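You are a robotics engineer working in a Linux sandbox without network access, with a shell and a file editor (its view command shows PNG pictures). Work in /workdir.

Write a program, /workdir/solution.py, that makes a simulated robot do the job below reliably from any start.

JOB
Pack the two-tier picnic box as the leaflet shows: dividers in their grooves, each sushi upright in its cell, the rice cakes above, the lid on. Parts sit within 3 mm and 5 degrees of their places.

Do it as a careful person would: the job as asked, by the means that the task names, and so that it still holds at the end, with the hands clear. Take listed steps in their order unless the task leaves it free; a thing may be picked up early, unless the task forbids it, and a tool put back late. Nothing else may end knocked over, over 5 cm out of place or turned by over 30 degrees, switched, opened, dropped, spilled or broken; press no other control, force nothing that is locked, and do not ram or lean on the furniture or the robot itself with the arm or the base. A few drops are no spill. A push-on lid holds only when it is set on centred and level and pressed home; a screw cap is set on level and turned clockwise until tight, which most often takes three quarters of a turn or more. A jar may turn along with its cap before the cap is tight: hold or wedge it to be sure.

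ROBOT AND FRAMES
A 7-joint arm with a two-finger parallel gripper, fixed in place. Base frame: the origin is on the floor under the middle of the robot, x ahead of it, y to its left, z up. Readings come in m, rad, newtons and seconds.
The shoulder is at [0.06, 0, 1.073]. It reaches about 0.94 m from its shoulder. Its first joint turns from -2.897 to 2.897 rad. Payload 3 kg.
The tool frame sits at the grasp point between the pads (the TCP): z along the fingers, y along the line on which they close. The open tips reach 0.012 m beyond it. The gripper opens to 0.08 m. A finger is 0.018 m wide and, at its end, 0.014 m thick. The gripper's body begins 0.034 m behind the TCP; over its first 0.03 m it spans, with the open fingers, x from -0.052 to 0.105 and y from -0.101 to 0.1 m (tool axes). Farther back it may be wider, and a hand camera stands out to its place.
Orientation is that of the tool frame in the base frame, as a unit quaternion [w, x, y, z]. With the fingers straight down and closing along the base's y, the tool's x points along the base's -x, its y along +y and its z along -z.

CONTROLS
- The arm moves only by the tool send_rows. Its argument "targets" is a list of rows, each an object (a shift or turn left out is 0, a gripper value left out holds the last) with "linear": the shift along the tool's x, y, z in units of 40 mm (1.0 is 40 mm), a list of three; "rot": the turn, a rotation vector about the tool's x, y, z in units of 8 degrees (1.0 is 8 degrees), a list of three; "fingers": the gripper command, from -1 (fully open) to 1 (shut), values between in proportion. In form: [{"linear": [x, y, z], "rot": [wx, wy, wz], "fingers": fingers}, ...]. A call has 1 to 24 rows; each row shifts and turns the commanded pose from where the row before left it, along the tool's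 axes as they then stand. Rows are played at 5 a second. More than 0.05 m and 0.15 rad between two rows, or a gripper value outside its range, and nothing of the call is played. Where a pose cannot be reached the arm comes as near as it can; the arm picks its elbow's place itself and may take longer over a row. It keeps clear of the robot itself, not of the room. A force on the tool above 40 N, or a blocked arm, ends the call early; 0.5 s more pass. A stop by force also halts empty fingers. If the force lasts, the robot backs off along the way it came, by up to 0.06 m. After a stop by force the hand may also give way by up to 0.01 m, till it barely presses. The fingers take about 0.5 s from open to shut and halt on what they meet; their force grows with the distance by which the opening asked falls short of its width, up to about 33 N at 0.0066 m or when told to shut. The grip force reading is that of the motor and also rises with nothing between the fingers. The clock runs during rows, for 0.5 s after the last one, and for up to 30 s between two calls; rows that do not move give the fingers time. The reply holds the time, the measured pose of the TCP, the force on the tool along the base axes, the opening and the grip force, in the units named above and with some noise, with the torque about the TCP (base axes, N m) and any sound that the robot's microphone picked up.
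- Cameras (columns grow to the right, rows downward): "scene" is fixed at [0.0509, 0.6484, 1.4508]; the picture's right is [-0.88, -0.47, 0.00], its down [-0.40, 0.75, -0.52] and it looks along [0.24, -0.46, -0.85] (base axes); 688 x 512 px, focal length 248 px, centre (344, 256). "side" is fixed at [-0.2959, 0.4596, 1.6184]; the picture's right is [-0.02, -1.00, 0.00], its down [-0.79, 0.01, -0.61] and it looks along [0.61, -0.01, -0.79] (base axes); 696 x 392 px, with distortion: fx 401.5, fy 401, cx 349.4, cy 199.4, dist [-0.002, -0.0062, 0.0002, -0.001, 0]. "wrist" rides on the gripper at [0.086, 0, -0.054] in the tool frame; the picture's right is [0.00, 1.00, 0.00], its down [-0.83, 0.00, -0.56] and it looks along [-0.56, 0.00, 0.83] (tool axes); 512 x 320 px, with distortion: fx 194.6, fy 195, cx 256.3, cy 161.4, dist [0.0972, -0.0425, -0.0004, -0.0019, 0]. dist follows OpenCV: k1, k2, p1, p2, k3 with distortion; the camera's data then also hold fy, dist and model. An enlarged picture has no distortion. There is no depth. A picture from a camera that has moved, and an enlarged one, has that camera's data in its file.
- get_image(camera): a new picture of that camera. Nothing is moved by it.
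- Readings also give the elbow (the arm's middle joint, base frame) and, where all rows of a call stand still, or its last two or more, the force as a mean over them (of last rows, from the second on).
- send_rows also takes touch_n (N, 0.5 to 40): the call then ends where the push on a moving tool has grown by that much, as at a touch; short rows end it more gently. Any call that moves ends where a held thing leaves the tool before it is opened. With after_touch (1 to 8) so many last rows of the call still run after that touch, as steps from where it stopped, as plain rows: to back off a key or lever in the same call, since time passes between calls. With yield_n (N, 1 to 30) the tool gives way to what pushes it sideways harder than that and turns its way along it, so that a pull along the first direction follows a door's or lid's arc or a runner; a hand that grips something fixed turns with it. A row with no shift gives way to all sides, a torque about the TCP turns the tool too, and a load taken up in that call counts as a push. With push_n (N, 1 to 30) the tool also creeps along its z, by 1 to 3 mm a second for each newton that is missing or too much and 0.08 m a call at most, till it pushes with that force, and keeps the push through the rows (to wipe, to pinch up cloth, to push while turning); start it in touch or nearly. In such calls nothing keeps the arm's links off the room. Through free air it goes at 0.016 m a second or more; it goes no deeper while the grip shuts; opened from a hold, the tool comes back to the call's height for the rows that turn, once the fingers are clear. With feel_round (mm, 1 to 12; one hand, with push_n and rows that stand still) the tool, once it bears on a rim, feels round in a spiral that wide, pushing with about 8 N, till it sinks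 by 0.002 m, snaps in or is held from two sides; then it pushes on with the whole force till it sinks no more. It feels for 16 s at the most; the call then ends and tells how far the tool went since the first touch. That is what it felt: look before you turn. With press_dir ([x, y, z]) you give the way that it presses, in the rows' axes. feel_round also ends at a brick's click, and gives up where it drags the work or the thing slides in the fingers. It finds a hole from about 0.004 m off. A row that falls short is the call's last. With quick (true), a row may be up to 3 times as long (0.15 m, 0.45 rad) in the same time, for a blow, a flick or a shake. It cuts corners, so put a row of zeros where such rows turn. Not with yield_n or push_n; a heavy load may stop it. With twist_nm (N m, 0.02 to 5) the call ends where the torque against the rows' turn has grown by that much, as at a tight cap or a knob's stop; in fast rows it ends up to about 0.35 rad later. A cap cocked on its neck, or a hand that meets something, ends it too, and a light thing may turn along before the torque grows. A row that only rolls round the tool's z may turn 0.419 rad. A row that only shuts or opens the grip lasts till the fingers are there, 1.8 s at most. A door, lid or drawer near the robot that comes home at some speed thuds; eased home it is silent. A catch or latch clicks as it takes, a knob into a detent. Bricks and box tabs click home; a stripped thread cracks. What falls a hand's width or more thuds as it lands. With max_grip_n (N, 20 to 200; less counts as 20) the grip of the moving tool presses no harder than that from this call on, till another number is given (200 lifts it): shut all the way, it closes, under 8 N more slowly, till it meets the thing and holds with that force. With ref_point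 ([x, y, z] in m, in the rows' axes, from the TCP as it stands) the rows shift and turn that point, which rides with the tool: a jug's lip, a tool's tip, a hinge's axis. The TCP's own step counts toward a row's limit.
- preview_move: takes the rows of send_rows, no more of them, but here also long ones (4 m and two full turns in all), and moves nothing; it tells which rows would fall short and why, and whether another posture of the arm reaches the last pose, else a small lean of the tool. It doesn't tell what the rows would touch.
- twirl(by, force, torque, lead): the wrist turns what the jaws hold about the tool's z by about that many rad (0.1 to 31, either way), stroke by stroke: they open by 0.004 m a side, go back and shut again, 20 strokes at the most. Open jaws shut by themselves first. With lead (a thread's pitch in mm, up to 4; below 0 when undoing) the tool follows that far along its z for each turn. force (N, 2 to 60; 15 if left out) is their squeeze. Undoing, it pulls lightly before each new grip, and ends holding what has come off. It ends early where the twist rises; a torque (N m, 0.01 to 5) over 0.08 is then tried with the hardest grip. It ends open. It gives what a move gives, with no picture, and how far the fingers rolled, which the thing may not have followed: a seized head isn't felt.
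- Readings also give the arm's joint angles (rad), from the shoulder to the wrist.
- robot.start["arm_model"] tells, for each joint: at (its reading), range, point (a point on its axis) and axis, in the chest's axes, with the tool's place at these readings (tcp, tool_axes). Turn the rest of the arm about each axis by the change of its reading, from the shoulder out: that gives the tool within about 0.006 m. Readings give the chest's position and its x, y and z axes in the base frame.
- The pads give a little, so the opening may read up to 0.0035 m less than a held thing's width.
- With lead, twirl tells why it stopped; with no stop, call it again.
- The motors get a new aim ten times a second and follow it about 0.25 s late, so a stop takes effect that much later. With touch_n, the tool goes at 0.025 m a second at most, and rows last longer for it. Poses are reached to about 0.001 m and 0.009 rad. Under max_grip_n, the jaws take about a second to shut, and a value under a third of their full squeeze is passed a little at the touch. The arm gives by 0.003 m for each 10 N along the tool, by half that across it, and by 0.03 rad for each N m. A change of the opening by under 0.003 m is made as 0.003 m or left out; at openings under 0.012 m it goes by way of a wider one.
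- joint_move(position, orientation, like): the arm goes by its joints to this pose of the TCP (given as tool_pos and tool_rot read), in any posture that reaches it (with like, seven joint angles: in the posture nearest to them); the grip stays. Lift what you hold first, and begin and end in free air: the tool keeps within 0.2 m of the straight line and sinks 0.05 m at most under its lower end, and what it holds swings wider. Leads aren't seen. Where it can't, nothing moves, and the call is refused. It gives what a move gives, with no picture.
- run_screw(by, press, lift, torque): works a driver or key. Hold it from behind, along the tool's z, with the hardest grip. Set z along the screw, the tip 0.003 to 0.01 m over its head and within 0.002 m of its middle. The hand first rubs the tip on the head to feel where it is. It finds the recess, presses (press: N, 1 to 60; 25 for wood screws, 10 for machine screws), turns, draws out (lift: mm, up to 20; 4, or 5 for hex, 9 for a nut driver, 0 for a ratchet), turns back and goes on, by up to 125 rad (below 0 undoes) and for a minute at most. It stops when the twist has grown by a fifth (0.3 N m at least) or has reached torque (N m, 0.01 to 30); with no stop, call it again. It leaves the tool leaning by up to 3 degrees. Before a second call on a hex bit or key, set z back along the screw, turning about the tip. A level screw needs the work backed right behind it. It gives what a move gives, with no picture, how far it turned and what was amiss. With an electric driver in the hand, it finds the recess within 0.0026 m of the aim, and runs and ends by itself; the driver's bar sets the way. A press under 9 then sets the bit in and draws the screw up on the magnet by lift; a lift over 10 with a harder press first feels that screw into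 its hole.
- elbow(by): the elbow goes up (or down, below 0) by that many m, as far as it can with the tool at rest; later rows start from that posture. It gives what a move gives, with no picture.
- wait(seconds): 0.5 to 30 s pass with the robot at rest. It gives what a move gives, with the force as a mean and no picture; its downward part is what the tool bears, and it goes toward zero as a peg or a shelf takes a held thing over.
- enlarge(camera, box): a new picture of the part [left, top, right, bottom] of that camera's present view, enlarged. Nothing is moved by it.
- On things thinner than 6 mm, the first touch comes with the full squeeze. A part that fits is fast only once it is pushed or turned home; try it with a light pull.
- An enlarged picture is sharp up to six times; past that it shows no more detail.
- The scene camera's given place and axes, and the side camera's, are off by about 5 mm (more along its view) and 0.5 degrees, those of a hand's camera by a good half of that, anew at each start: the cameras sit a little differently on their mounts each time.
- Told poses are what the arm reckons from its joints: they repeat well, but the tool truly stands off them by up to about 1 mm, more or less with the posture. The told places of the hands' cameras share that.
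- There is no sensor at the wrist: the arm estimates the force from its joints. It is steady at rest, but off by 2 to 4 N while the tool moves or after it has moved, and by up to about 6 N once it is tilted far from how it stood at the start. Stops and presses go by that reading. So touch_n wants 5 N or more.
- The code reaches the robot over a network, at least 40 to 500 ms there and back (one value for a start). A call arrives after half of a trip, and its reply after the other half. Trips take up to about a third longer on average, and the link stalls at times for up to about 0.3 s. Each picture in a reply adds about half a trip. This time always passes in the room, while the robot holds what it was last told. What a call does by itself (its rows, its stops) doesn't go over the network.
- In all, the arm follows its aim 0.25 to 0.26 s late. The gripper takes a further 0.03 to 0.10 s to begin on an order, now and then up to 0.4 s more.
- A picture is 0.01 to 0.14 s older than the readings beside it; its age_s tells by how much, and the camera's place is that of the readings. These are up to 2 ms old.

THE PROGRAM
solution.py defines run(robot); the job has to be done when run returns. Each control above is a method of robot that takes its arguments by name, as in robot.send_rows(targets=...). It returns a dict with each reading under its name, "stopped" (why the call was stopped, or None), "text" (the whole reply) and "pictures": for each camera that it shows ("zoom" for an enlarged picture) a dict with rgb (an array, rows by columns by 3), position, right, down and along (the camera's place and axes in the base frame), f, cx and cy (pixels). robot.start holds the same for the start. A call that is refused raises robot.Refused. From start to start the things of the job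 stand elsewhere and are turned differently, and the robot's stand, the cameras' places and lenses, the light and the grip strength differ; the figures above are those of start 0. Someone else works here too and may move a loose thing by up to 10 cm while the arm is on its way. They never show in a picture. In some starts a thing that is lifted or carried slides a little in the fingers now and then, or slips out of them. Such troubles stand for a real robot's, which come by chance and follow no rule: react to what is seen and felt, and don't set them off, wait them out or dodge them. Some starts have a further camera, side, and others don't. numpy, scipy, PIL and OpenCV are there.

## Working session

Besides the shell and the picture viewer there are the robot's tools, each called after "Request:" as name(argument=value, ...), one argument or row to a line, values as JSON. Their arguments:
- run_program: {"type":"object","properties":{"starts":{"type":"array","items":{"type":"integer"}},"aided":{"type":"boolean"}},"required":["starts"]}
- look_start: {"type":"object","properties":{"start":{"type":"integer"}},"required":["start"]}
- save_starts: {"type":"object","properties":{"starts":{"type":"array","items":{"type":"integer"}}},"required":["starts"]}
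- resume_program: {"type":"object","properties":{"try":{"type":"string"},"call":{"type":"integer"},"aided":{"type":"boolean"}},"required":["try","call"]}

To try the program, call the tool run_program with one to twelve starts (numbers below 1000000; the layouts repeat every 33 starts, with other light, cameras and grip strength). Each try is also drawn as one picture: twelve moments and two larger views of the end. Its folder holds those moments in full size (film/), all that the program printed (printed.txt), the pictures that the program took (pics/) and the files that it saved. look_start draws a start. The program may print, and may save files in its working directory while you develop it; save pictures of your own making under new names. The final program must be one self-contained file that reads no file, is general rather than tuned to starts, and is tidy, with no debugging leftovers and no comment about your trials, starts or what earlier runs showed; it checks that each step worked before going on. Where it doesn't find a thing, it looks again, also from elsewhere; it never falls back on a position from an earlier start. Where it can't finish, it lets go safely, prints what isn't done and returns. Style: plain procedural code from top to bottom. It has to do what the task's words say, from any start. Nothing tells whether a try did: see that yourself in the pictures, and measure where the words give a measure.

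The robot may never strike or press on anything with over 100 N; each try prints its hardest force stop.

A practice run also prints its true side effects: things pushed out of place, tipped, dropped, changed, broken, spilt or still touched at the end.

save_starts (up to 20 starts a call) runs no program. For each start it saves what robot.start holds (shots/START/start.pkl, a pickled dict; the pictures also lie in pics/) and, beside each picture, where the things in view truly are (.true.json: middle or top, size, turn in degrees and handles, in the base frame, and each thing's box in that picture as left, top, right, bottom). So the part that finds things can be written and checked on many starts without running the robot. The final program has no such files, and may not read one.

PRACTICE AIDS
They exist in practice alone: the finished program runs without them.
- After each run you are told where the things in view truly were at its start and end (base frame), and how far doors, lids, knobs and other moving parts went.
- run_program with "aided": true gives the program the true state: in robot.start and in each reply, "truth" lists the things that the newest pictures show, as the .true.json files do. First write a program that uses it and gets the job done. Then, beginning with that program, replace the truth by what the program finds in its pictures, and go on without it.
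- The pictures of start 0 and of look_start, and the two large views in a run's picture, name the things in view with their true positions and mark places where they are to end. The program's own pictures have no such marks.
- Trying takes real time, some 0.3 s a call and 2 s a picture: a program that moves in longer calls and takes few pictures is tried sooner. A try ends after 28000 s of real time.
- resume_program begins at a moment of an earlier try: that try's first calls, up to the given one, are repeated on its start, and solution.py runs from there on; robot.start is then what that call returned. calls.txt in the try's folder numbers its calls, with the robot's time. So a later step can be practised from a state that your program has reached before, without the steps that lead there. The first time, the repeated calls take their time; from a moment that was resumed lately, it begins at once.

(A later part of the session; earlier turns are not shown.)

```bash
cd /workdir && cat dev/p5.py dev/p6.py
```

```text
# ---------------------------------------------------------------- what stands where, and the room between

@dataclass(eq=False)
class Thing:
    kind: str
    place: np.ndarray
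    host: object = None     # the tier in or on which it has been set


def ring_points(half, height, spacing):
    return np.vstack([points for points, _, _ in rectangle(half, height, None, spacing)])


def sheet_points(half, height, spacing):
    x, y = np.meshgrid(*(np.linspace(-size, size, round(2 * size / spacing) + 1) for size in half))
    return np.c_[x.ravel(), y.ravel(), np.full(x.size, height)]


def surface_points(kind):
    """Points on those parts of a thing that the hand could run into."""
    if kind in FOOD:
        return BODIES[FOOD[kind][2]]
    if kind in DIVIDER_LENGTH:
        return np.vstack([ring_points([DIVIDER_LENGTH[kind] / 2, DIVIDER_THICKNESS / 2], height, spacing)
                          for height, spacing in ((DIVIDER_HEIGHT, 1.5 * MM), (12 * MM, 4 * MM), (0, 20 * MM))])
    if kind == 'lid':
        return np.vstack([sheet_points(TIER_HALF, LID_TOP, 7 * MM), sheet_points(HANDLE_HALF, HANDLE_TOP, 3 * MM),
                          ring_points(TIER_HALF, LID_TOP, 2 * MM), ring_points(TIER_HALF, 0, 20 * MM)])
    ribs = [(0, TIER_INNER_HALF[1] - 3 * MM)] if kind == 'upper' else [
        (SHORT_GROOVE, TIER_INNER_HALF[1] - 3 * MM), (TIER_INNER_HALF[0] - 3 * MM, LONG_GROOVE)]
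    return np.vstack([ring_points(TIER_INNER_HALF, TIER_HEIGHT, MM), ring_points(TIER_HALF, TIER_HEIGHT, 2 * MM),
                      ring_points(TIER_INNER_HALF, 32 * MM, 4 * MM), sheet_points(TIER_INNER_HALF, TIER_FLOOR, 12 * MM)]
                     + [ring_points(TIER_HALF, height * MM, 5 * MM) for height in (0, 17, 34)]
                     + [sheet_points([4 * MM, 4 * MM], RIB_TOP, 4 * MM) + [x * a, y * b, 0]
                        for (x, y), a, b in product(ribs, (1, -1), (1, -1))])


SURFACES = {kind: surface_points(kind) for kind in [*FOOD, *DIVIDER_LENGTH, 'lid', 'lower', 'upper']}


def things(*kinds):
    return [thing for thing in now.things if thing.kind in kinds]


def loose(*kinds):
    return [thing for thing in things(*kinds) if thing.host is None and thing is not now.held]


def base(thing):
    return thing if thing.host is None else base(thing.host)


def stack(thing):
    """A thing and all that moves with it."""
    return [other for other in now.things if base(other) is base(thing)]


def relocate(thing, place):
    change = place @ np.linalg.inv(thing.place)
    for other in stack(thing):
        other.place = change @ other.place


def extent(kind, margin=0.0):
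    return np.array([SURFACES[kind].min(0) - margin, SURFACES[kind].max(0) + margin])


def centre(thing):
    return apply(thing.place, extent(thing.kind).mean(0))


def tilt(place):
    return angle_between(place[:3, 2], UP)


def carried():
    """The pose of the held thing."""
    return now.tool @ inverse(now.grip)


def obstacles(*but):
    return np.vstack([now.leaflet, now.rails] + [apply(thing.place, SURFACES[thing.kind]) for thing in now.things
                                                 if thing not in but and base(thing) is not now.held])


def around(points, centre, close=0.07, far=0.26):
    """All the points close to a place, and some of those farther off."""
    distance = np.linalg.norm(points[:, :2] - centre[:2], axis=1)
    return np.vstack([points[distance < close], points[(distance >= close) & (distance < far)][::3]])


def box_distance(boxes, points):
    if not len(points):
        return 1.0
    gaps = np.maximum(boxes[:, None, 0] - points, points - boxes[:, None, 1])
    outside = np.maximum(gaps, 0)
    return float(np.sqrt(np.einsum('ijk,ijk->ij', outside, outside).min()) or gaps.max(2).min())


def lowest(tool, boxes):
    """The height of the lowest corner of some of the hand's boxes."""
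    slope = tool[2, :3] * [1, -np.sign(tool[2, 1]), 1]
    return tool[2, 3] + np.minimum(boxes[:, 0] * slope, boxes[:, 1] * slope).sum(1).min()


def clearance(tool, opening, points, floor=None, load=None):
    """The least distance of the hand, the wrist and a load from the points and from a level floor."""
    floor = now.table if floor is None else floor
    boxes, local, wrist = hand_boxes(opening), apply(inverse(tool), points), wrist_state(tool)[2]
    local[:, 1] = np.abs(local[:, 1])
    room = min(box_distance(boxes, local[local[:, 2] < 0.04]), lowest(tool, boxes) - floor,
               min(np.linalg.norm(points - wrist, axis=1).min(initial=1), wrist[2] - floor) - WRIST_RADIUS)
    if load is not None:
        place, box = tool @ inverse(now.grip), extent(load.kind)
        room = min(room, box_distance(box[None], apply(inverse(place), points)),
                   apply(place, corners(*box))[:, 2].min() - floor)
    return room


def strain(tools, spare=5 * MM):
    """How awkward tool poses are for the arm; infinite beyond its reach."""
    distance, twist, _ = wrist_state(tools)
    lean = np.arccos(np.clip(-tools[..., 2, 2], -1, 1))
    end_stop = np.minimum(twist - TWIST_MIN, TWIST_MAX - twist)
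    cost = ((lean / (30 * DEG)) ** 2 + np.maximum(0, 1 - (WRIST_FAR - distance) / 0.03) ** 2
            + np.maximum(0, 1 - end_stop / (20 * DEG)) + 0.08 * np.abs(twist - wrist_state(now.tool)[1]))
    possible = (distance > WRIST_NEAR) & (distance < WRIST_FAR - spare) & (end_stop > spare * 10) & (lean < 56 * DEG)
    return np.where(possible, cost, np.inf)


def best_tool(tools, extra, opening, points, ample, least, bound=np.inf, spare=5 * MM):
    """The easiest of these tool poses that leaves room for the hand, as (cost, index)."""
    costs, best = strain(tools, spare) + extra, (bound, None)
    for index in np.argsort(costs):
        if costs[index] >= best[0]:
            break
        room = clearance(tools[index], opening, points)
        cost = costs[index] + 3 * max(0, (ample - room) / (ample - least)) ** 2
        if room >= least and cost < best[0]:
            best = cost, index
    return best if best[1] is not None else (np.inf, None)


# ---------------------------------------------------------------- travelling and looking

def lifted(tool, height, pull=0.0):
    """The pose at another height, drawn toward the robot by pull."""
    toward = unit((now.shoulder - tool[:3, 3]) * [1, 1, 0])
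    return within_reach(pose(tool[:3, 3] + (height - tool[2, 3]) * UP + pull * toward, tool[:3, :3]))


def route(goal, opening):
    """Stations of the lowest way up, across and down that keeps clear of everything."""
    points, start = obstacles(), now.tool

    def free(a, b, margin, floor=None):
        return all(clearance(tool, opening, around(points, tool[:3, 3], far=0.32), floor, now.held) > margin
                   for tool in map(within_reach, line(a, b, 0.015)))

    ends = [min(clearance(tool, opening, points, None, now.held), 8 * MM) - 1.5 * MM for tool in (start, goal)]
    far = length((goal - start)[:2, 3]) > 0.03
    for rise, pull in product((0, 0.015, 0.03, 0.05, 0.08, 0.12, 0.17, 0.24), (0, 0.1)):
        height = max(start[2, 3], goal[2, 3]) + rise
        over = [lifted(start, height), lifted(start, height, pull), lifted(goal, height, pull), lifted(goal, height)]
        if (all(free(a, b, 12 * MM, now.table + 0.045 * far) for a, b in zip(over, over[1:]))
                and free(start, over[0], ends[0]) and free(over[3], goal, ends[1])):
            return [start, *over, goal]
    raise Trouble('there is no free way for the hand')


def travel(goal, opening=None):
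    """Go to a pose in free air. A stop on the way is a reason to check what is held."""
    for _ in range(4):
        if abs(now.joints[2]) > 1.0:
            keep(now.robot.elbow(by=0.2))
        stations = route(goal, max(now.opening, opening or 0))
        step = 0.028 if now.held is not None else 0.045
        path = [within_reach(tool) for a, b in zip(stations, stations[1:])
                if np.abs(a - b).max() > MM for tool in line(a, b, step)]
        stopped = follow(path + [within_reach(goal)], opening)
        distance, angle = miss(within_reach(goal))
        if stopped and now.held is not None:
            check_grip()
        if not stopped and distance < 6 * MM and angle < 3 * DEG:
            return
    raise Trouble('the arm does not get to its pose')


def viewpoint(point, distance, slant=32 * DEG, headings=None, earlier=(), but=()):
    """A tool pose from which the camera sees a point well, and from another side than the earlier pictures."""
    options, points = [], around(obstacles(*but), point, far=0.4)
    headings = np.arange(0, 360, 15) * DEG if headings is None else headings
    for heading, farther in product(headings, (1, 1.3, 1.7)):
        way = np.sin(slant) * spin(heading)[:, 0] - np.cos(slant) * UP
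        tool = within_reach(pose(point - farther * distance * way - hand(heading) @ now.mount[:3, 3], hand(heading)))
        eye = tool @ now.mount
        sight = unit(point - eye[:3, 3])
        stray = angle_between(sight, way)
        alike = sum(max(0, 1 - angle_between(sight, point - camera(other)[:3, 3]) / (65 * DEG)) for other in earlier)
        if stray < 24 * DEG:
            cost = strain(lifted(tool, tool[2, 3], 0.03), 0) + 2 * stray + farther + 4 * alike
            options.append((cost, tool, sight))
    best, whole = (np.inf, None), around(obstacles(), point, far=0.4)
    for cost, tool, sight in sorted(options, key=lambda option: option[0]):
        if cost < best[0] and clearance(tool, FULL_OPENING, whole, None, now.held) > 15 * MM:
            ahead = (point - points) @ sight
            aside = np.linalg.norm(np.cross(points - point, sight), axis=1)[ahead > 8 * MM]
            cost += 3 * max(0, 1 - aside.min(initial=1) / (18 * MM))
            best = min(best, (cost, tool), key=lambda option: option[0])
    if best[1] is None:
        raise Trouble('the camera cannot get a view')
    return best[1]


def hull(kind, margin):
    """Points whose convex outline takes in a thing of this kind."""
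    if kind in FOOD:
        return FOOD_MIDDLE + (SURFACES[kind] - FOOD_MIDDLE) * (1 + margin / (15 * MM))
    return corners(*extent(kind, margin))


def look(thing=None, margin=10 * MM):
    """A picture past what is held; with a thing, enlarged to where it is thought to be."""
    picture = take(None if thing is None else apply(thing.place, hull(thing.kind, margin)))
    if now.held is not None:
        cover(picture, apply(carried(), hull(now.held.kind, 3 * MM)), picture.open_view, 0)
    return picture


# ---------------------------------------------------------------- finding things

STOCK = {'lower': 1, 'upper': 1, 'lid': 1, 'tuna': 2, 'salmon': 2, 'egg': 2, 'cucumber': 2, 'plum': 1,
         'pink': 2, 'green': 2}
TIERS = ('lower', 'upper')
FLAT = np.array([20 * MM, 20 * MM, 0, 0, 0, 10 * DEG])
FREE = np.array([20 * MM] * 3 + [10 * DEG] * 3)
COARSE, FINE = np.array([20, 12, 6, 3, 1.5]) * MM, np.array([6, 3, 1.5, 1]) * MM
OVERVIEW_HEIGHT = 0.31


def model(kind):
    if kind in FOOD:
        return food_model(kind)
    if kind in DIVIDER_LENGTH:
        return divider_model(kind)
    return lid_edges if kind == 'lid' else tier_edges


def facing(place, way):
    """Of the two poses that a half turn makes alike, the one whose y axis points more this way."""
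    return place if place[:3, 1] @ way >= 0 else place @ pose([0, 0, 0], spin(np.pi))


def over_box(point):
    """Whether a point lies within the outline of a tier or the lid."""
    return any(np.all(np.abs(apply(inverse(part.place), point)[:2]) < TIER_HALF) for part in things(*TIERS, 'lid'))


def notice_box(picture):
    """Note the tiers and the lid in a wide picture: new ones, and those that have been moved."""
    for kinds, places in ((TIERS, spot_tiers(picture)), (('lid',), spot_lids(picture, now.table))):
        for place in places:
            known = [thing for thing in things(*kinds) if thing is not now.held]
            nearest = min(known, key=lambda thing: length((thing.place - place)[:3, 3]), default=None)
            distance = np.inf if nearest is None else length((nearest.place - place)[:3, 3])
            if distance > 0.13 and len(things(*kinds)) < len(kinds):
                now.things.append(Thing(kinds[-1], place))
            elif distance > 15 * MM and nearest is not None:
                place[2, 3] = nearest.place[2, 3]
                place, share = fit([picture], model(nearest.kind), place, FLAT, COARSE)
                if share > 0.7:
                    relocate(nearest, facing(place, nearest.place[:3, 1]))


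def notice_food(picture):
    """Note the food in a wide picture. Returns the pieces that it shows."""
    eye, shown = camera(picture)[:3, 3], []
    for kind, middle, _ in spot_food(picture):
        sight = unit(middle - eye)
        same = [thing for thing in things(kind) if length(np.cross(centre(thing) - eye, sight)) < 22 * MM]
        if not same and not over_box(middle):
            same = [Thing(kind, pose([*middle[:2], now.table], np.eye(3)))]
            now.things += same
        shown += same
    for kind in FOOD:
        missed = [thing for thing in loose(kind) if thing not in shown and in_view(picture, [centre(thing)])[0]]
        missed.sort(key=lambda thing: length(centre(thing) - eye))
        for thing in missed[:max(0, len(things(kind)) - STOCK[kind])]:
            now.things.remove(thing)
    return shown


def notice(picture):
    notice_box(picture)
    return notice_food(picture)


def overviews():
    """Tool poses high over the table, on arcs round the robot."""
    for radius, way in ((0.53, 1), (0.36, -1), (0.66, 1)):
        for offset in np.array([-56, -28, 0, 28, 56]) * way * DEG:
            heading = now.table_bearing + offset
            position = now.shoulder + radius * spin(heading)[:, 0]
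            yield within_reach(pose([*position[:2], now.table + OVERVIEW_HEIGHT], hand(heading)))


def look_round(found):
    """Look over the table till found() holds."""
    for tool in overviews():
        if found():
            return
        travel(tool, None if now.held else FULL_OPENING)
        now.views.append(look())
        notice(now.views[-1])


def views_of(thing, distance, count=2):
    """Enlarged pictures of a thing from different sides."""
    pictures = []
    for _ in range(count):
        travel(viewpoint(centre(thing), distance, earlier=pictures, but=stack(thing)))
        pictures.append(look(thing))
    return pictures


def begin(robot):
    """Find where the table is, from the tiers in the first pictures."""
    now.robot = robot
    keep(robot.start)
    now.shoulder = np.array(robot.start['chest position']) + robot.start['arm_model']['point'][0]
    now.correction, now.things, now.views, now.held = np.eye(4), [], [], None
    now.leaflet = now.rails = np.zeros((0, 3))
    raws = robot.start['pictures']
    now.gains = balance([raws['wrist']])
    now.lens = develop(raws['wrist'], now.gains, True)
    now.mount = inverse(now.tool) @ now.lens.told
    tiers = [place for name, raw in raws.items() for place in spot_tiers(develop(raw, balance([raw]), name == 'wrist'))]
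    for heading in np.array([0, 30, 60, 90, 60, 30, 0, -30, -60, -90]) * DEG:
        if not tiers:
            position = now.shoulder + 0.45 * spin(heading)[:, 0]
            follow(line(now.tool, pose([*position[:2], robot.start['tool_pos'][2]], hand(heading))))
            tiers = spot_tiers(take())
    if not tiers:
        raise Trouble('no tier is to be seen')
    middle = np.median([place[:3, 3] for place in tiers], 0)
    now.table, now.table_bearing = middle[2], bearing(middle - now.shoulder)


def calibrate(tier):
    """Fit the camera's seat on the hand to views of a tier and of the finger pads."""
    pads = take(apply(now.tool, corners(*np.array([[-12, -56, -9], [12, 56, 14]]) * MM)))
    pads.open_view[:] = 1
    pictures = views_of(tier, 0.25, 4)
    place, share = fit(pictures, tier_edges, tier.place, LEVEL, np.r_[COARSE, MM], [pads])
    if share < 0.6:
        now.correction = np.eye(4)
        raise Trouble('the views of a tier do not agree')
    tier.place = place
    return pictures


def survey():
    """Find everything on the table, and tell the tiers apart."""
    now.things, now.views, now.rack = [], [], None
    travel(list(overviews())[2], FULL_OPENING)
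    now.gains = balance([now.robot.get_image(camera='wrist')['pictures']['wrist']])
    look_round(lambda: len(now.views) >= 5 and len(things(*TIERS)) == 2 and spot_leaflet(now.views) is not None)
    if len(things(*TIERS)) < 2:
        raise Trouble('a tier is missing')
    leaflet = spot_leaflet(now.views)
    now.leaflet = now.leaflet if leaflet is None else leaflet
    near, far = sorted(things(*TIERS), key=lambda tier: length(centre(tier) - now.shoulder))
    pictures = {near: calibrate(near), far: views_of(far, 0.25)}
    far.place, share = fit(pictures[far], tier_edges, far.place, LEVEL, COARSE)
    if share < 0.6:
        raise Trouble('the views of a tier do not agree')
    lower = max(pictures, key=lambda tier: np.mean([grooves(picture, tier.place) for picture in pictures[tier]]))
    lower.kind, lower.place = 'lower', facing(lower.place, centre(lower) - now.shoulder)
    now.table, now.things = min(near.place[2, 3], far.place[2, 3]), [near, far]
    for picture in now.views:
        notice(picture)
    look_round(lambda: all(len(things(kind)) >= count for kind, count in STOCK.items()))
    find_dividers()


def find_dividers():
    """Look at the rack for its dividers."""
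    if now.rack is None:
        racks = [rack for rack in map(spot_rack, now.views) if rack]
        if not racks:
            raise Trouble('the rack is not to be seen')
        now.rack = max(racks, key=lambda rack: rack[0])[1]
    for _ in range(3):
        before, across = now.rack, bearing(now.rack[:3, 1]) + np.array([0, np.pi])
        travel(viewpoint(before[:3, 3] + 20 * MM * UP, 0.26, 28 * DEG, across, but=things(*DIVIDER_LENGTH)))
        now.rack = (spot_rack(look()) or (0, before))[1]
        if length((now.rack - before)[:3, 3]) < 20 * MM:
            break
    picture = take(apply(now.rack, slab([0.11, 0.1], 0, 25 * MM)))
    now.things = [thing for thing in now.things if thing not in loose(*DIVIDER_LENGTH)]
    for kind, place in spot_dividers(picture, now.rack):
        if not over_box(place[:3, 3]):
            now.things.append(Thing('plain' if kind == 'short' and notches(picture, place) < 0.4 else kind, place))
    offsets = [apply(inverse(now.rack), thing.place[:3, 3]) for thing in loose(*DIVIDER_LENGTH)]
    if len(offsets) > 2:
        rail = sheet_points([9 * MM, np.ptp(offsets, 0)[1] / 2 + 16 * MM], 12 * MM, 4 * MM) + np.mean(offsets, 0)
        now.rails = apply(now.rack, np.vstack([rail + [side * 56 * MM, 0, 0] for side in (1, -1)]))


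def search(picture, thing):
    """Look for a rigid thing all round its last place. Returns whether it is there."""
    others = [other for other in things(*TIERS) if other not in stack(thing)]
    rim, tries = ring_points(TIER_HALF, extent(thing.kind)[1, 2], 10 * MM), []
    for x, y, angle in product(*[np.arange(-105, 106, 35) * MM] * 2, np.array([0, -20, 20]) * DEG):
        place, share = fit([picture], model(thing.kind), nudged(thing.place, [x, y, 0, 0, 0, angle]), FLAT, COARSE[:4])
        if share > 0.6 and all(length((other.place - place)[:2, 3]) > 0.1 for other in others):
            tries.append((share * in_view(picture, apply(place, rim)).mean(), place))
    merit, place = max(tries, key=lambda result: result[0], default=(0, None))
    if merit > 0.3:
        relocate(thing, facing(place, thing.place[:3, 1]))
    return merit > 0.3


def examine_food(thing):
    """Measure a piece of food from two sides. Returns the pictures."""
    travel(viewpoint(centre(thing), 0.16, but=[thing]), FULL_OPENING)
    wide = look()
    notice(wide)
    sights = [middle for kind, middle, _ in spot_food(wide) if kind == thing.kind]
    middle = min(sights, key=lambda middle: length(middle - centre(thing)), default=centre(thing))
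    if thing not in now.things:
        raise Trouble(f'the {thing.kind} piece is not where it was')
    if length((middle - centre(thing))[:2]) < 25 * MM:
        thing.place[:2, 3] += (middle - centre(thing))[:2]
    pictures = [look(thing, 14 * MM)]
    travel(viewpoint(centre(thing), 0.16, earlier=pictures, but=[thing]))
    pictures.append(look(thing, 14 * MM))
    place, merit = fit_food(thing.kind, pictures, centre(thing))
    if merit < 0.6:
        now.things.remove(thing)
        notice(look())
        raise Trouble(f'the {thing.kind} piece is not where it was')
    thing.place = place
    return pictures


def examine(thing):
    """Measure a thing from two sides. Returns the pictures."""
    if thing.kind in FOOD:
        return examine_food(thing)
    if thing.kind in DIVIDER_LENGTH:
        travel(viewpoint(centre(thing), 0.2, 18 * DEG, bearing(thing.place[:3, 1]) + np.array([0, np.pi]), but=[thing]))
        pictures = [look(thing)]
    else:
        pictures = views_of(thing, 0.25)
    place, share = fit(pictures, model(thing.kind), thing.place, FLAT, FINE)
    if share > 0.45:
        relocate(thing, place)
        return pictures
    picture = look()
    notice(picture)
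    if thing.kind in DIVIDER_LENGTH:
        find_dividers()
    elif not search(picture, thing):
        old = thing.place
        look_round(lambda: thing.place is not old)
    raise Trouble(f'the {thing.kind} part is not where it was')


def rim_in_sight(tier, tool):
    """How many of a tier's four walls the camera would see well past the held thing."""
    view = SimpleNamespace(**{**vars(now.lens), 'told': tool @ now.mount, 'open_view': np.ones_like(now.lens.open_view)})
    mask_fingers(view, tool)
    if now.held is not None:
        cover(view, apply(tool @ inverse(now.grip), hull(now.held.kind, 5 * MM)), view.open_view, 0)
    return sum(min(in_view(view, apply(tier.place, points)).sum() / 14, 1) for points, _, _ in tier_edges(None))


def refit(tier, picture):
    """Correct a tier's pose from a close picture. Returns whether the tier is about where it was."""
    place, share = fit([picture], tier_edges, tier.place, [5 * MM, 5 * MM, 0.1 * MM, 0, 0, 3 * DEG], FINE)
    if share > 0.55:
        relocate(tier, place)
    return share > 0.55


def track(tier, tool):
    """Measure a tier from this pose, or from one near it that shows more of its rim."""
    shifts = np.array(list(product(*[np.arange(-120, 121, 30) * MM] * 2, (0, 0.04, 0.08, 0.13, 0.18))))
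    shifts = shifts[np.argsort(np.linalg.norm(shifts, axis=1))]
    for _ in range(3):
        points, best = around(obstacles(), tool[:3, 3], far=0.45), (np.inf, tool)
        for shift in shifts:
            if length(shift) - 4 * 0.2 > best[0]:
                break
            moved = within_reach(pose(tool[:3, 3] + shift, tool[:3, :3]))
            cost = length((moved - tool)[:3, 3]) - 0.2 * rim_in_sight(tier, moved)
            if cost < best[0] and clearance(moved, now.opening, points, None, now.held) > 5 * MM:
                best = cost, moved
        travel(best[1])
        if refit(tier, look(tier)):
            return
        old = tier.place
        if not search(look(), tier):
            look_round(lambda: tier.place is not old)
        tool = within_reach(tier.place @ inverse(old) @ tool)
    raise Trouble(f'the {tier.kind} tier is not where it was')


def colour_share(colour, points):
    """How much of this colour the wide pictures show at points, where most of them agree."""
    seen = [np.where(in_view(view, points), sample(likeness(view, colour), project(view, points)[0]), np.nan)
            for view in now.views]
    return float(np.ma.median(np.ma.masked_invalid(seen), axis=0).filled(0).mean())


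def free_spot(near):
    """A place on the bare table, within easy reach and away from everything."""
    outline = cv2.convexHull(np.array([centre(thing)[:2] for thing in now.things] + now.outline, np.float32))
    points, options = obstacles()[::3, :2], []
    for x, y in product(np.arange(-0.75, 0.75, 0.02), repeat=2):
        spot = np.array([*(now.shoulder[:2] + [x, y]), now.table])
        if 0.42 < np.hypot(x, y) < 0.72 and cv2.pointPolygonTest(outline, tuple(spot[:2]), True) > -0.02:
            disc = spot + np.vstack([circle(radius * MM, 0, count=12)[0] for radius in (12, 24, 36)])
            if colour_share('white', disc) > 0.93:
                room = min(np.linalg.norm(points - spot[:2], axis=1).min(), 0.11)
                options.append((length(spot - near) - 6 * room + abs(np.hypot(x, y) - 0.6), spot))
    if not options:
        raise Trouble('there is no free place on the table')
    return min(options, key=lambda option: option[0])[1]
```

```bash
cd /workdir && cat dev/p1.py dev/p2.py
```

```text
"""Packs the two-tier picnic box in the order of its leaflet, guided by the wrist camera."""
from dataclasses import dataclass
from itertools import combinations, product
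from types import SimpleNamespace

import cv2
import numpy as np
from scipy.ndimage import binary_closing, gaussian_filter1d, label, map_coordinates, minimum_filter1d
from scipy.signal import find_peaks
from scipy.spatial.transform import Rotation

MM = 0.001
DEG = np.pi / 180
UP = np.array([0.0, 0.0, 1.0])

# The arm and the hand.
DOWN = np.diag([-1.0, 1.0, -1.0])
WRIST_BACK, WRIST_ASIDE, WRIST_RADIUS = 0.207, 0.088, 0.068
WRIST_NEAR, WRIST_FAR = 0.225, 0.711
TWIST_MIN, TWIST_MAX = -102 * DEG, 192 * DEG
FULL_OPENING = 0.08

# What is known of the robot and the table at present.
now = SimpleNamespace()


class Trouble(Exception):
    """A step has not worked."""


# ---------------------------------------------------------------- geometry

def turn(vector):
    return Rotation.from_rotvec(vector).as_matrix()


def turn_vector(matrix):
    return Rotation.from_matrix(matrix).as_rotvec()


def spin(angle):
    c, s = np.cos(angle), np.sin(angle)
    return np.array([[c, -s, 0.0], [s, c, 0.0], [0.0, 0.0, 1.0]])


def unit(vector):
    return vector / np.maximum(np.linalg.norm(vector, axis=-1, keepdims=True), 1e-12)


def length(vector):
    return float(np.linalg.norm(vector))


def bearing(vector):
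    return float(np.arctan2(vector[1], vector[0]))


def wrap(angle, period=2 * np.pi):
    return (angle + period / 2) % period - period / 2


def angle_between(a, b):
    return float(np.arctan2(length(np.cross(a, b)), np.dot(a, b)))


def shortest_turn(a, b):
    """The turn vector that takes the direction a to the direction b."""
    return unit(np.cross(a, b) + [1e-12, 0, 0]) * angle_between(a, b)


def pose(position, rotation):
    matrix = np.eye(4)
    matrix[:3, :3], matrix[:3, 3] = rotation, position
    return matrix


def apply(matrix, points):
    return np.asarray(points, float) @ matrix[:3, :3].T + matrix[:3, 3]


def inverse(matrix):
    return pose(-matrix[:3, :3].T @ matrix[:3, 3], matrix[:3, :3].T)


def raised(matrix, height):
    return pose(matrix[:3, 3] + height * UP, matrix[:3, :3])


def nudged(matrix, change):
    """A pose shifted and turned along its own axes by six numbers."""
    return matrix @ pose(change[:3], turn(change[3:6]))


def hand(heading, lean=0.0):
    """Fingers down, the camera looking toward heading; a lean points the fingers that way too."""
    return spin(heading) @ DOWN @ turn([0.0, -lean, 0.0])


# ---------------------------------------------------------------- moving the arm

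def keep(reply):
    """Note the readings of a reply and return why its call was stopped, if it was."""
    w, x, y, z = reply['tool_rot']
    now.tool = pose(reply['tool_pos'], Rotation.from_quat([x, y, z, w]).as_matrix())
    now.opening, now.squeeze = reply['opening'], reply['gripper_force']
    now.force, now.joints = np.array(reply['ft_force']), np.array(reply['joint angles'])
    return reply['stopped']


def hand_boxes(opening):
    """The hand as boxes (low and high corner), mirrored in the tool's y; the first four are a finger."""
    gap = opening / 2 / MM
    return np.array([
        [[-9, gap, -6], [9, gap + 14, 12]],
        [[-10.5, gap, -13], [10.5, gap + 17.5, -6]],
        [[-10.5, gap, -18], [10.5, gap + 21, -13]],
        [[-10.5, gap, -34], [10.5, gap + 24.5, -18]],
        [[-32, -102, -105], [32, 102, -34]],
        [[-53, -18, -100], [0, 18, -48]],
        [[0, -17, -80], [106, 17, -35]],
        [[-50, -50, -270], [50, 50, -100]]]) * MM


def wrist_state(tools):
    """For tool poses: the wrist's distance from the shoulder, the hand's twist, and the wrist's place."""
    x, z = tools[..., :3, 0], tools[..., :3, 2]
    out = tools[..., :3, 3] - WRIST_BACK * z - now.shoulder
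    aside = unit(out - z * np.sum(out * z, -1, keepdims=True))
    twist = np.arctan2(np.sum(np.cross(aside, x) * z, -1), -np.sum(aside * x, -1))
    middle = (TWIST_MIN + TWIST_MAX) / 2
    wrist = out - WRIST_ASIDE * aside
    return np.linalg.norm(wrist, axis=-1), middle + wrap(twist - middle), now.shoulder + wrist


def within_reach(tool):
    """The pose, moved toward or away from the robot as far as the arm needs."""
    tool = tool.copy()
    for _ in range(4):
        distance = wrist_state(tool)[0]
        excess = distance - np.clip(distance, WRIST_NEAR, WRIST_FAR)
        tool[:2, 3] -= 1.05 * excess * unit((tool[:3, 3] - now.shoulder)[:2])
    return tool


def line(start, end, step=0.045):
    """Poses from start to end, a row apart; the hand turns the way that its last joint allows."""
    tilts, headings = [], []
    for tool in (start, end):
        tilts.append(shortest_turn(-UP, tool[:3, 2]))
        heading = bearing(-turn(-tilts[-1]) @ tool[:3, 0])
        nearly = bearing(tool[:3, 3] - now.shoulder) + wrist_state(tool)[1]
        headings.append(nearly + wrap(heading - nearly))
    swing = abs(headings[1] - headings[0]) + length(tilts[1] - tilts[0])
    count = max(1, int(np.ceil(max(length(end[:3, 3] - start[:3, 3]) / step, swing / 0.14))))
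    shares = np.arange(1, count + 1) / count
    if count > 1:
        shares = np.r_[0.4 / count, 0.4 / count + shares * (1 - 0.8 / count), 1.0]
    return [pose(start[:3, 3] + s * (end[:3, 3] - start[:3, 3]),
                 turn(tilts[0] + s * (tilts[1] - tilts[0]))
                 @ hand(headings[0] + s * (headings[1] - headings[0]))) for s in shares]


def finger_command(opening):
    return float(np.clip(1 - 2 * opening / FULL_OPENING, -1, 1))


def follow(tools, opening=None, **options):
    """Send the tool through these poses. Returns why it stopped early, or None."""
    rows, last = [], now.tool
    for tool in tools:
        change = inverse(last) @ tool
        shift, swing = change[:3, 3], turn_vector(change[:3, :3])
        parts = max(1, int(np.ceil(max(length(shift) / 0.049, length(swing) / 0.148))))
        for done in range(parts):
            along = turn(-swing * done / parts) @ shift / parts
            rows.append({'linear': (along / 0.04).tolist(), 'rot': (swing / parts / (8 * DEG)).tolist()})
        last = tool
    if opening is not None:
        rows[0]['fingers'] = finger_command(opening)
    for first in range(0, len(rows), 24):
        stopped = keep(now.robot.send_rows(targets=rows[first:first + 24], **options))
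        if stopped:
            return stopped
    return None


def miss(tool):
    """How far the tool is from a pose, in m and in rad."""
    change = inverse(now.tool) @ tool
    return length(change[:3, 3]), length(turn_vector(change[:3, :3]))


def settle(tool, near=0.5 * MM, square=0.5 * DEG, tries=3):
    """Correct what the joints' friction leaves of a move."""
    for _ in range(tries):
        distance, angle = miss(tool)
        if distance < near and angle < square:
            break
        stopped = follow(line(now.tool, tool, 0.02))
        if stopped:
            return stopped
    return None


def set_opening(opening):
    return keep(now.robot.send_rows(targets=[{'fingers': finger_command(opening)}]))


# ---------------------------------------------------------------- pictures

# Ranges of hue (degrees, with the width of their soft ends), saturation and brightness; the table is
# a neutral grey of brightness 1.
COLOURS = {
    'red': ((-4, 13, 5), (0.5, 2), (0.1, 9)),
    'tuna': ((-28, 13, 6), (0.42, 2), (0.1, 9)),
    'salmon': ((12, 28, 6), (0.48, 2), (0.25, 9)),
    'egg': ((38.5, 62, 7), (0.57, 2), (0.25, 9)),
    'gold': ((39, 62, 6), (0.34, 2), (0.12, 9)),
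    'wood': ((22, 62, 5), (0.22, 2), (0.15, 9)),
    'pink': ((-66, -7, 8), (0.15, 0.5), (0.55, 9)),
    'green': ((66, 140, 12), (0.2, 2), (0.2, 9)),
    'plum': ((-80, -20, 10), (0.24, 2), (0.15, 1.2)),
    'white': ((-200, 400, 1), (-1, 0.22), (0.5, 9)),
    'black': ((-200, 400, 1), (-1, 0.6), (-1, 0.33)),
}


def balance(raws):
    """Gains that turn the pale table in these pictures into a grey of brightness 1."""
    colours = np.vstack([raw['rgb'][::3, ::3].reshape(-1, 3) for raw in raws]).astype(float)
    most, least = colours.max(1), colours.min(1)
    pale = colours[(most > 60) & (most < 245) & (most - least < 0.36 * most)]
    if len(pale) < 100:
        return np.full(3, 1 / 130)
    return 1 / (np.median(pale / pale.mean(1, keepdims=True), 0) * np.median(pale.mean(1)))


def told_pose(raw):
    axes = np.column_stack([raw['right'], raw['down'], raw['along']])
    return pose(raw['position'], Rotation.from_matrix(axes).as_matrix())


def develop(raw, gains, on_hand):
    rgb = cv2.GaussianBlur((raw['rgb'] * gains).astype(np.float32), (0, 0), 0.7)
    picture = SimpleNamespace(
        rgb=rgb, hsv=cv2.cvtColor(rgb, cv2.COLOR_RGB2HSV), told=told_pose(raw), on_hand=on_hand,
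        focal=np.array([raw['f'], raw.get('fy', raw['f'])]), centre=np.array([raw['cx'], raw['cy']]) - 0.5,
        dist=np.array(raw.get('dist', np.zeros(5)), float), size=np.array(rgb.shape[1::-1]),
        tool=now.tool, opening=now.opening, open_view=np.ones(rgb.shape[:2], np.uint8), maps={})
    if on_hand:
        mask_fingers(picture, now.tool)
    return picture


def mask_fingers(picture, tool):
    for side, (low, high) in product((1, -1), hand_boxes(now.opening)[:4]):
        cover(picture, apply(tool, corners(low, high) * [1, side, 1]), picture.open_view, 0)


def corners(low, high):
    return np.array([[x, y, z] for x in (low[0], high[0]) for y in (low[1], high[1]) for z in (low[2], high[2])])


def camera(picture):
    return picture.told @ now.correction if picture.on_hand else picture.told


def project(picture, points, eye=None):
    """Pixel places and depths of points."""
    local = apply(inverse(camera(picture) if eye is None else eye), points)
    depth = np.maximum(local[..., 2], 1e-3)
    x, y = local[..., 0] / depth, local[..., 1] / depth
    k1, k2, p1, p2, k3 = picture.dist
    r2 = np.minimum(x * x + y * y, 2.6)
    gain = 1 + r2 * (k1 + r2 * (k2 + r2 * k3))
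    if p1 or p2:
        x, y = np.clip(x, -3, 3), np.clip(y, -3, 3)
    flat = np.stack([x * gain + 2 * p1 * x * y + p2 * (r2 + 2 * x * x),
                     y * gain + 2 * p2 * x * y + p1 * (r2 + 2 * y * y)], -1)
    return flat * picture.focal + picture.centre, depth


def rays(picture, spots):
    flat = (np.asarray(spots, float).reshape(-1, 1, 2) - picture.centre) / picture.focal
    flat = cv2.undistortPoints(flat, np.eye(3), picture.dist).reshape(-1, 2)
    return unit(np.c_[flat, np.ones(len(flat))] @ camera(picture)[:3, :3].T)


def onto_level(picture, spots, height):
    """Where the rays through these pixels meet a level plane."""
    origin, ways = camera(picture)[:3, 3], rays(picture, spots)
    return origin + ways * (height - origin[2]) / np.minimum(ways[:, 2:], -0.05)


def cover(picture, points, mask, value):
    """Paint the convex outline of some points into a mask."""
    spots = np.clip(project(picture, points)[0], -4000, 4000)
    cv2.fillConvexPoly(mask, cv2.convexHull(np.round(spots).astype(np.int32)), value)


def sample(image, spots):
    return map_coordinates(image, [spots[..., 1], spots[..., 0]], order=1)


def in_view(picture, points):
    return sample(picture.open_view, project(picture, points)[0]) > 0


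def likeness(picture, colour):
    """A map, from 0 to 1, of how well each pixel matches a colour."""
    if colour not in picture.maps:
        if colour == 'redness':
            value = 1.5 * (picture.rgb[..., 0] - picture.rgb[..., 1])
        elif colour == 'yellowness':
            value = 3 * (picture.rgb[..., 1] - picture.rgb[..., 2])
        elif colour == 'blueness':
            value = 5 * (picture.rgb[..., 2] - picture.rgb[..., 1]) / (picture.rgb[..., 0] + 0.15)
        elif colour == 'darkness':
            value = -0.8 * np.log(picture.hsv[..., 2] + 0.2)
        else:
            hue, saturation, brightness = COLOURS[colour]
            value = 1.0
            for channel, (low, high, soft) in (((picture.hsv[..., 0] + 120) % 360 - 120, hue),
                                               (picture.hsv[..., 1], (*saturation, 0.14)),
                                               (picture.hsv[..., 2], (*brightness, 0.12))):
                value = value * np.clip(np.minimum(channel - low, high - channel) / soft + 0.5, 0, 1)
        picture.maps[colour] = value.astype(np.float32)
    return picture.maps[colour]


def blobs(picture, mask, least=12):
    """Outlines of the patches of a mask, each with whether it is wholly in view."""
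    clear = cv2.erode(picture.open_view, np.ones((3, 3), np.uint8), borderValue=0)
    found = cv2.findContours(mask.astype(np.uint8) & picture.open_view, cv2.RETR_EXTERNAL, cv2.CHAIN_APPROX_NONE)[0]
    return [(c[:, 0], clear[c[:, 0, 1], c[:, 0, 0]].all()) for c in found if cv2.contourArea(c) >= least]


def take(points=None):
    """A wrist picture; with points, enlarged to show just them."""
    box = None
    if points is not None:
        spots = project(now.lens, points, now.tool @ now.mount @ now.correction)[0]
        low, high = np.maximum(spots.min(0), 0), np.minimum(spots.max(0), now.lens.size)
        half = now.lens.size * max(np.max((high - low) / now.lens.size), 1 / 6) / 2
        if np.all(high > low) and half[0] < 0.43 * now.lens.size[0]:
            middle = np.clip((low + high) / 2, half, now.lens.size - half)
            box = np.r_[middle - half, middle + half].astype(int).tolist()
    reply = now.robot.enlarge(camera='wrist', box=box) if box else now.robot.get_image(camera='wrist')
    raw = reply['pictures']['zoom' if box else 'wrist']
    now.tool = told_pose(raw) @ inverse(now.mount)
    return develop(raw, now.gains, True)


# ---------------------------------------------------------------- fitting models to edges

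def edge(start, end, colour, spacing=4 * MM):
    """A straight model edge; seen from the camera, the colour lies to its left."""
    start, end = np.asarray(start, float), np.asarray(end, float)
    count = max(2, round(length(end - start) / spacing))
    shares = (np.arange(count)[:, None] + 0.5) / count
    return start + shares * (end - start), np.tile(unit(end - start), (count, 1)), colour


def circle(radius, height, colour=None, count=40):
    angles = np.arange(count) * 2 * np.pi / count
    c, s = np.cos(angles), np.sin(angles)
    return np.c_[radius * c, radius * s, np.full(count, height)], np.c_[-s, c, 0 * c], colour


def rectangle(half, height, colour, spacing=4 * MM):
    ring = [[half[0] * x, half[1] * y, height] for x, y in ((1, -1), (1, 1), (-1, 1), (-1, -1))]
    return [edge(ring[i - 1], ring[i], colour, spacing) for i in range(4)]


def silhouette(body, eye, colour, spacing=2 * MM):
    """The outline of a convex body, given by points, as seen from the eye."""
    view = turn(shortest_turn(body.mean(0) - eye, UP))
    local = (body - eye) @ view.T
    flat = (local[:, :2] / np.maximum(local[:, 2:], 1e-3)).astype(np.float32)
    ring = body[cv2.convexHull(flat, clockwise=True, returnPoints=False)[:, 0]]
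    ring = np.vstack([ring, ring[:1]])
    walked = np.r_[0, np.cumsum(np.linalg.norm(np.diff(ring, axis=0), axis=1))]
    stops = np.arange(spacing / 2, walked[-1], spacing)
    behind, points, ahead = (np.column_stack([np.interp(stops + step, walked, axis) for axis in ring.T])
                             for step in (-0.2 * MM, 0, 0.2 * MM))
    return points, unit(ahead - behind), colour


def part(edges, chosen):
    return edges[0][chosen], edges[1][chosen], edges[2]


def trace(picture, points, tangents, colour, reach):
    """Search across model edges for where a colour begins.

    Returns the places found, the unit normals, which of them count, and which could be seen at all."""
    spots, depth = project(picture, points)
    along = unit(project(picture, points + 0.2 * MM * tangents)[0] - spots)
    inward = along[:, ::-1] * [1, -1]
    width = np.clip(reach * picture.focal[0] / np.median(depth), 2, 70)
    steps = np.arange(-np.ceil(width) - 3, np.ceil(width) + 3.1, 0.5)
    grid = (spots[:, None, None] + steps[None, :, None, None] * inward[:, None, None]
            + np.array([-1.5, 0, 1.5])[None, None, :, None] * along[:, None, None])
    profile = sample(likeness(picture, colour), grid).mean(2)
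    shown = minimum_filter1d(sample(picture.open_view, grid[:, :, 1]), 11, axis=1) > 0
    rise = (gaussian_filter1d(profile, 2.0, axis=1, order=1) * shown)[:, 4:-4]
    before, peak, after, steps = rise[:, :-2], rise[:, 1:-1], rise[:, 2:], steps[5:-5]
    merit = peak * (peak >= np.maximum(before, after)) * (1 - 0.4 * (steps / width) ** 2)
    best = np.arange(len(points)), merit.argmax(1)
    offset = steps + 0.25 * (before - after) / np.minimum(before - 2 * peak + after, -1e-9)
    good, visible = merit[best] > 0.016, shown[:, len(shown[0]) // 2]
    return spots + np.where(good, offset[best], 0)[:, None] * inward, inward, good & visible, visible


def pad_edges(picture):
    """The outline of the dark finger pads, in the base frame."""
    gap, edges = picture.opening / 2 / MM, []
    for side in (1, -1):
        left, right = sorted([side * (gap + 2), side * (gap + 8)])
        flank = [[8.45, side * (gap + 9.55), -4], [8.45, side * (gap + 9.55), 7]][::side]
        for ends in ([[8.45, right, 9.65], [8.45, left, 9.65]], [[-8.45, left, -5.6], [-8.45, right, -5.6]], flank):
            edges.append(edge(*apply(picture.tool, np.array(ends) * MM), 'darkness', 0.25 * MM))
    return edges


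def match_edges(picture, edges, place, reach):
    """Trace a model's edges. Returns the matches, and how many points could be seen at all."""
    matches, possible = [], 0
    for colour in {colour for points, _, colour in edges if len(points)}:
        points, tangents = (np.vstack([e[i] for e in edges if e[2] == colour]) for i in (0, 1))
        found, inward, good, visible = trace(picture, apply(place, points), tangents @ place[:3, :3].T, colour, reach)
        matches.append((picture, points[good], found[good], inward[good]))
        possible += visible.sum()
    return matches, possible


def fit(pictures, model, start, spread, reaches, pads=()):
    """Move a model from a starting pose till its edges lie on those in the pictures.

    model(eye) lists the edges as seen from a place in the model's own frame; spread says how far each
    of the pose's six numbers may stray. With pictures of the finger pads, the camera's seat on the hand
    is fitted too. Returns the pose and the share of the edges that match."""
    spread = np.maximum(np.r_[spread, [4 * MM] * 3 + [0.6 * DEG] * 3 if pads else []], 1e-7)
    change, correction, share = np.zeros(len(spread)), now.correction, 0.0

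    def errors(change):
        place, parts = nudged(start, change), []
        for picture, points, found, inward in matches:
            eye = picture.told @ nudged(correction, change[6:]) if pads else None
            fixed = any(picture is other for other in pads)
            spots, depth = project(picture, points if fixed else apply(place, points), eye)
            parts.append(np.sum((spots - found) * inward, 1) * depth / picture.focal[0])
        return np.concatenate(parts)

    for reach in reaches:
        place = nudged(start, change)
        traced = [match_edges(picture, model(apply(inverse(place), camera(picture)[:3, 3])), place, reach)
                  for picture in pictures]
        traced += [match_edges(picture, pad_edges(picture), np.eye(4), min(reach, 5 * MM)) for picture in pads]
        matches = [match for found, _ in traced for match in found]
        if sum(len(match[1]) for match in matches) < 8:
            return place, 0.0
        for _ in range(3):
            error = errors(change)
            slopes = np.column_stack([(errors(change + 1e-5 * step) - error) / 1e-5 for step in np.eye(len(change))])
            weights = 1 / (1 + (error / max(reach / 4, 0.3 * MM)) ** 2) / MM ** 2
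            change = change - np.linalg.solve(slopes.T @ (weights[:, None] * slopes) + np.diag(spread ** -2),
                                              slopes.T @ (weights * error) + change / spread ** 2)
        if pads:
            now.correction = nudged(correction, change[6:])
        share = np.sum(np.abs(errors(change)) < max(reaches[-1] / 2, 0.7 * MM)) / sum(count for _, count in traced)
    return nudged(start, change), share
```

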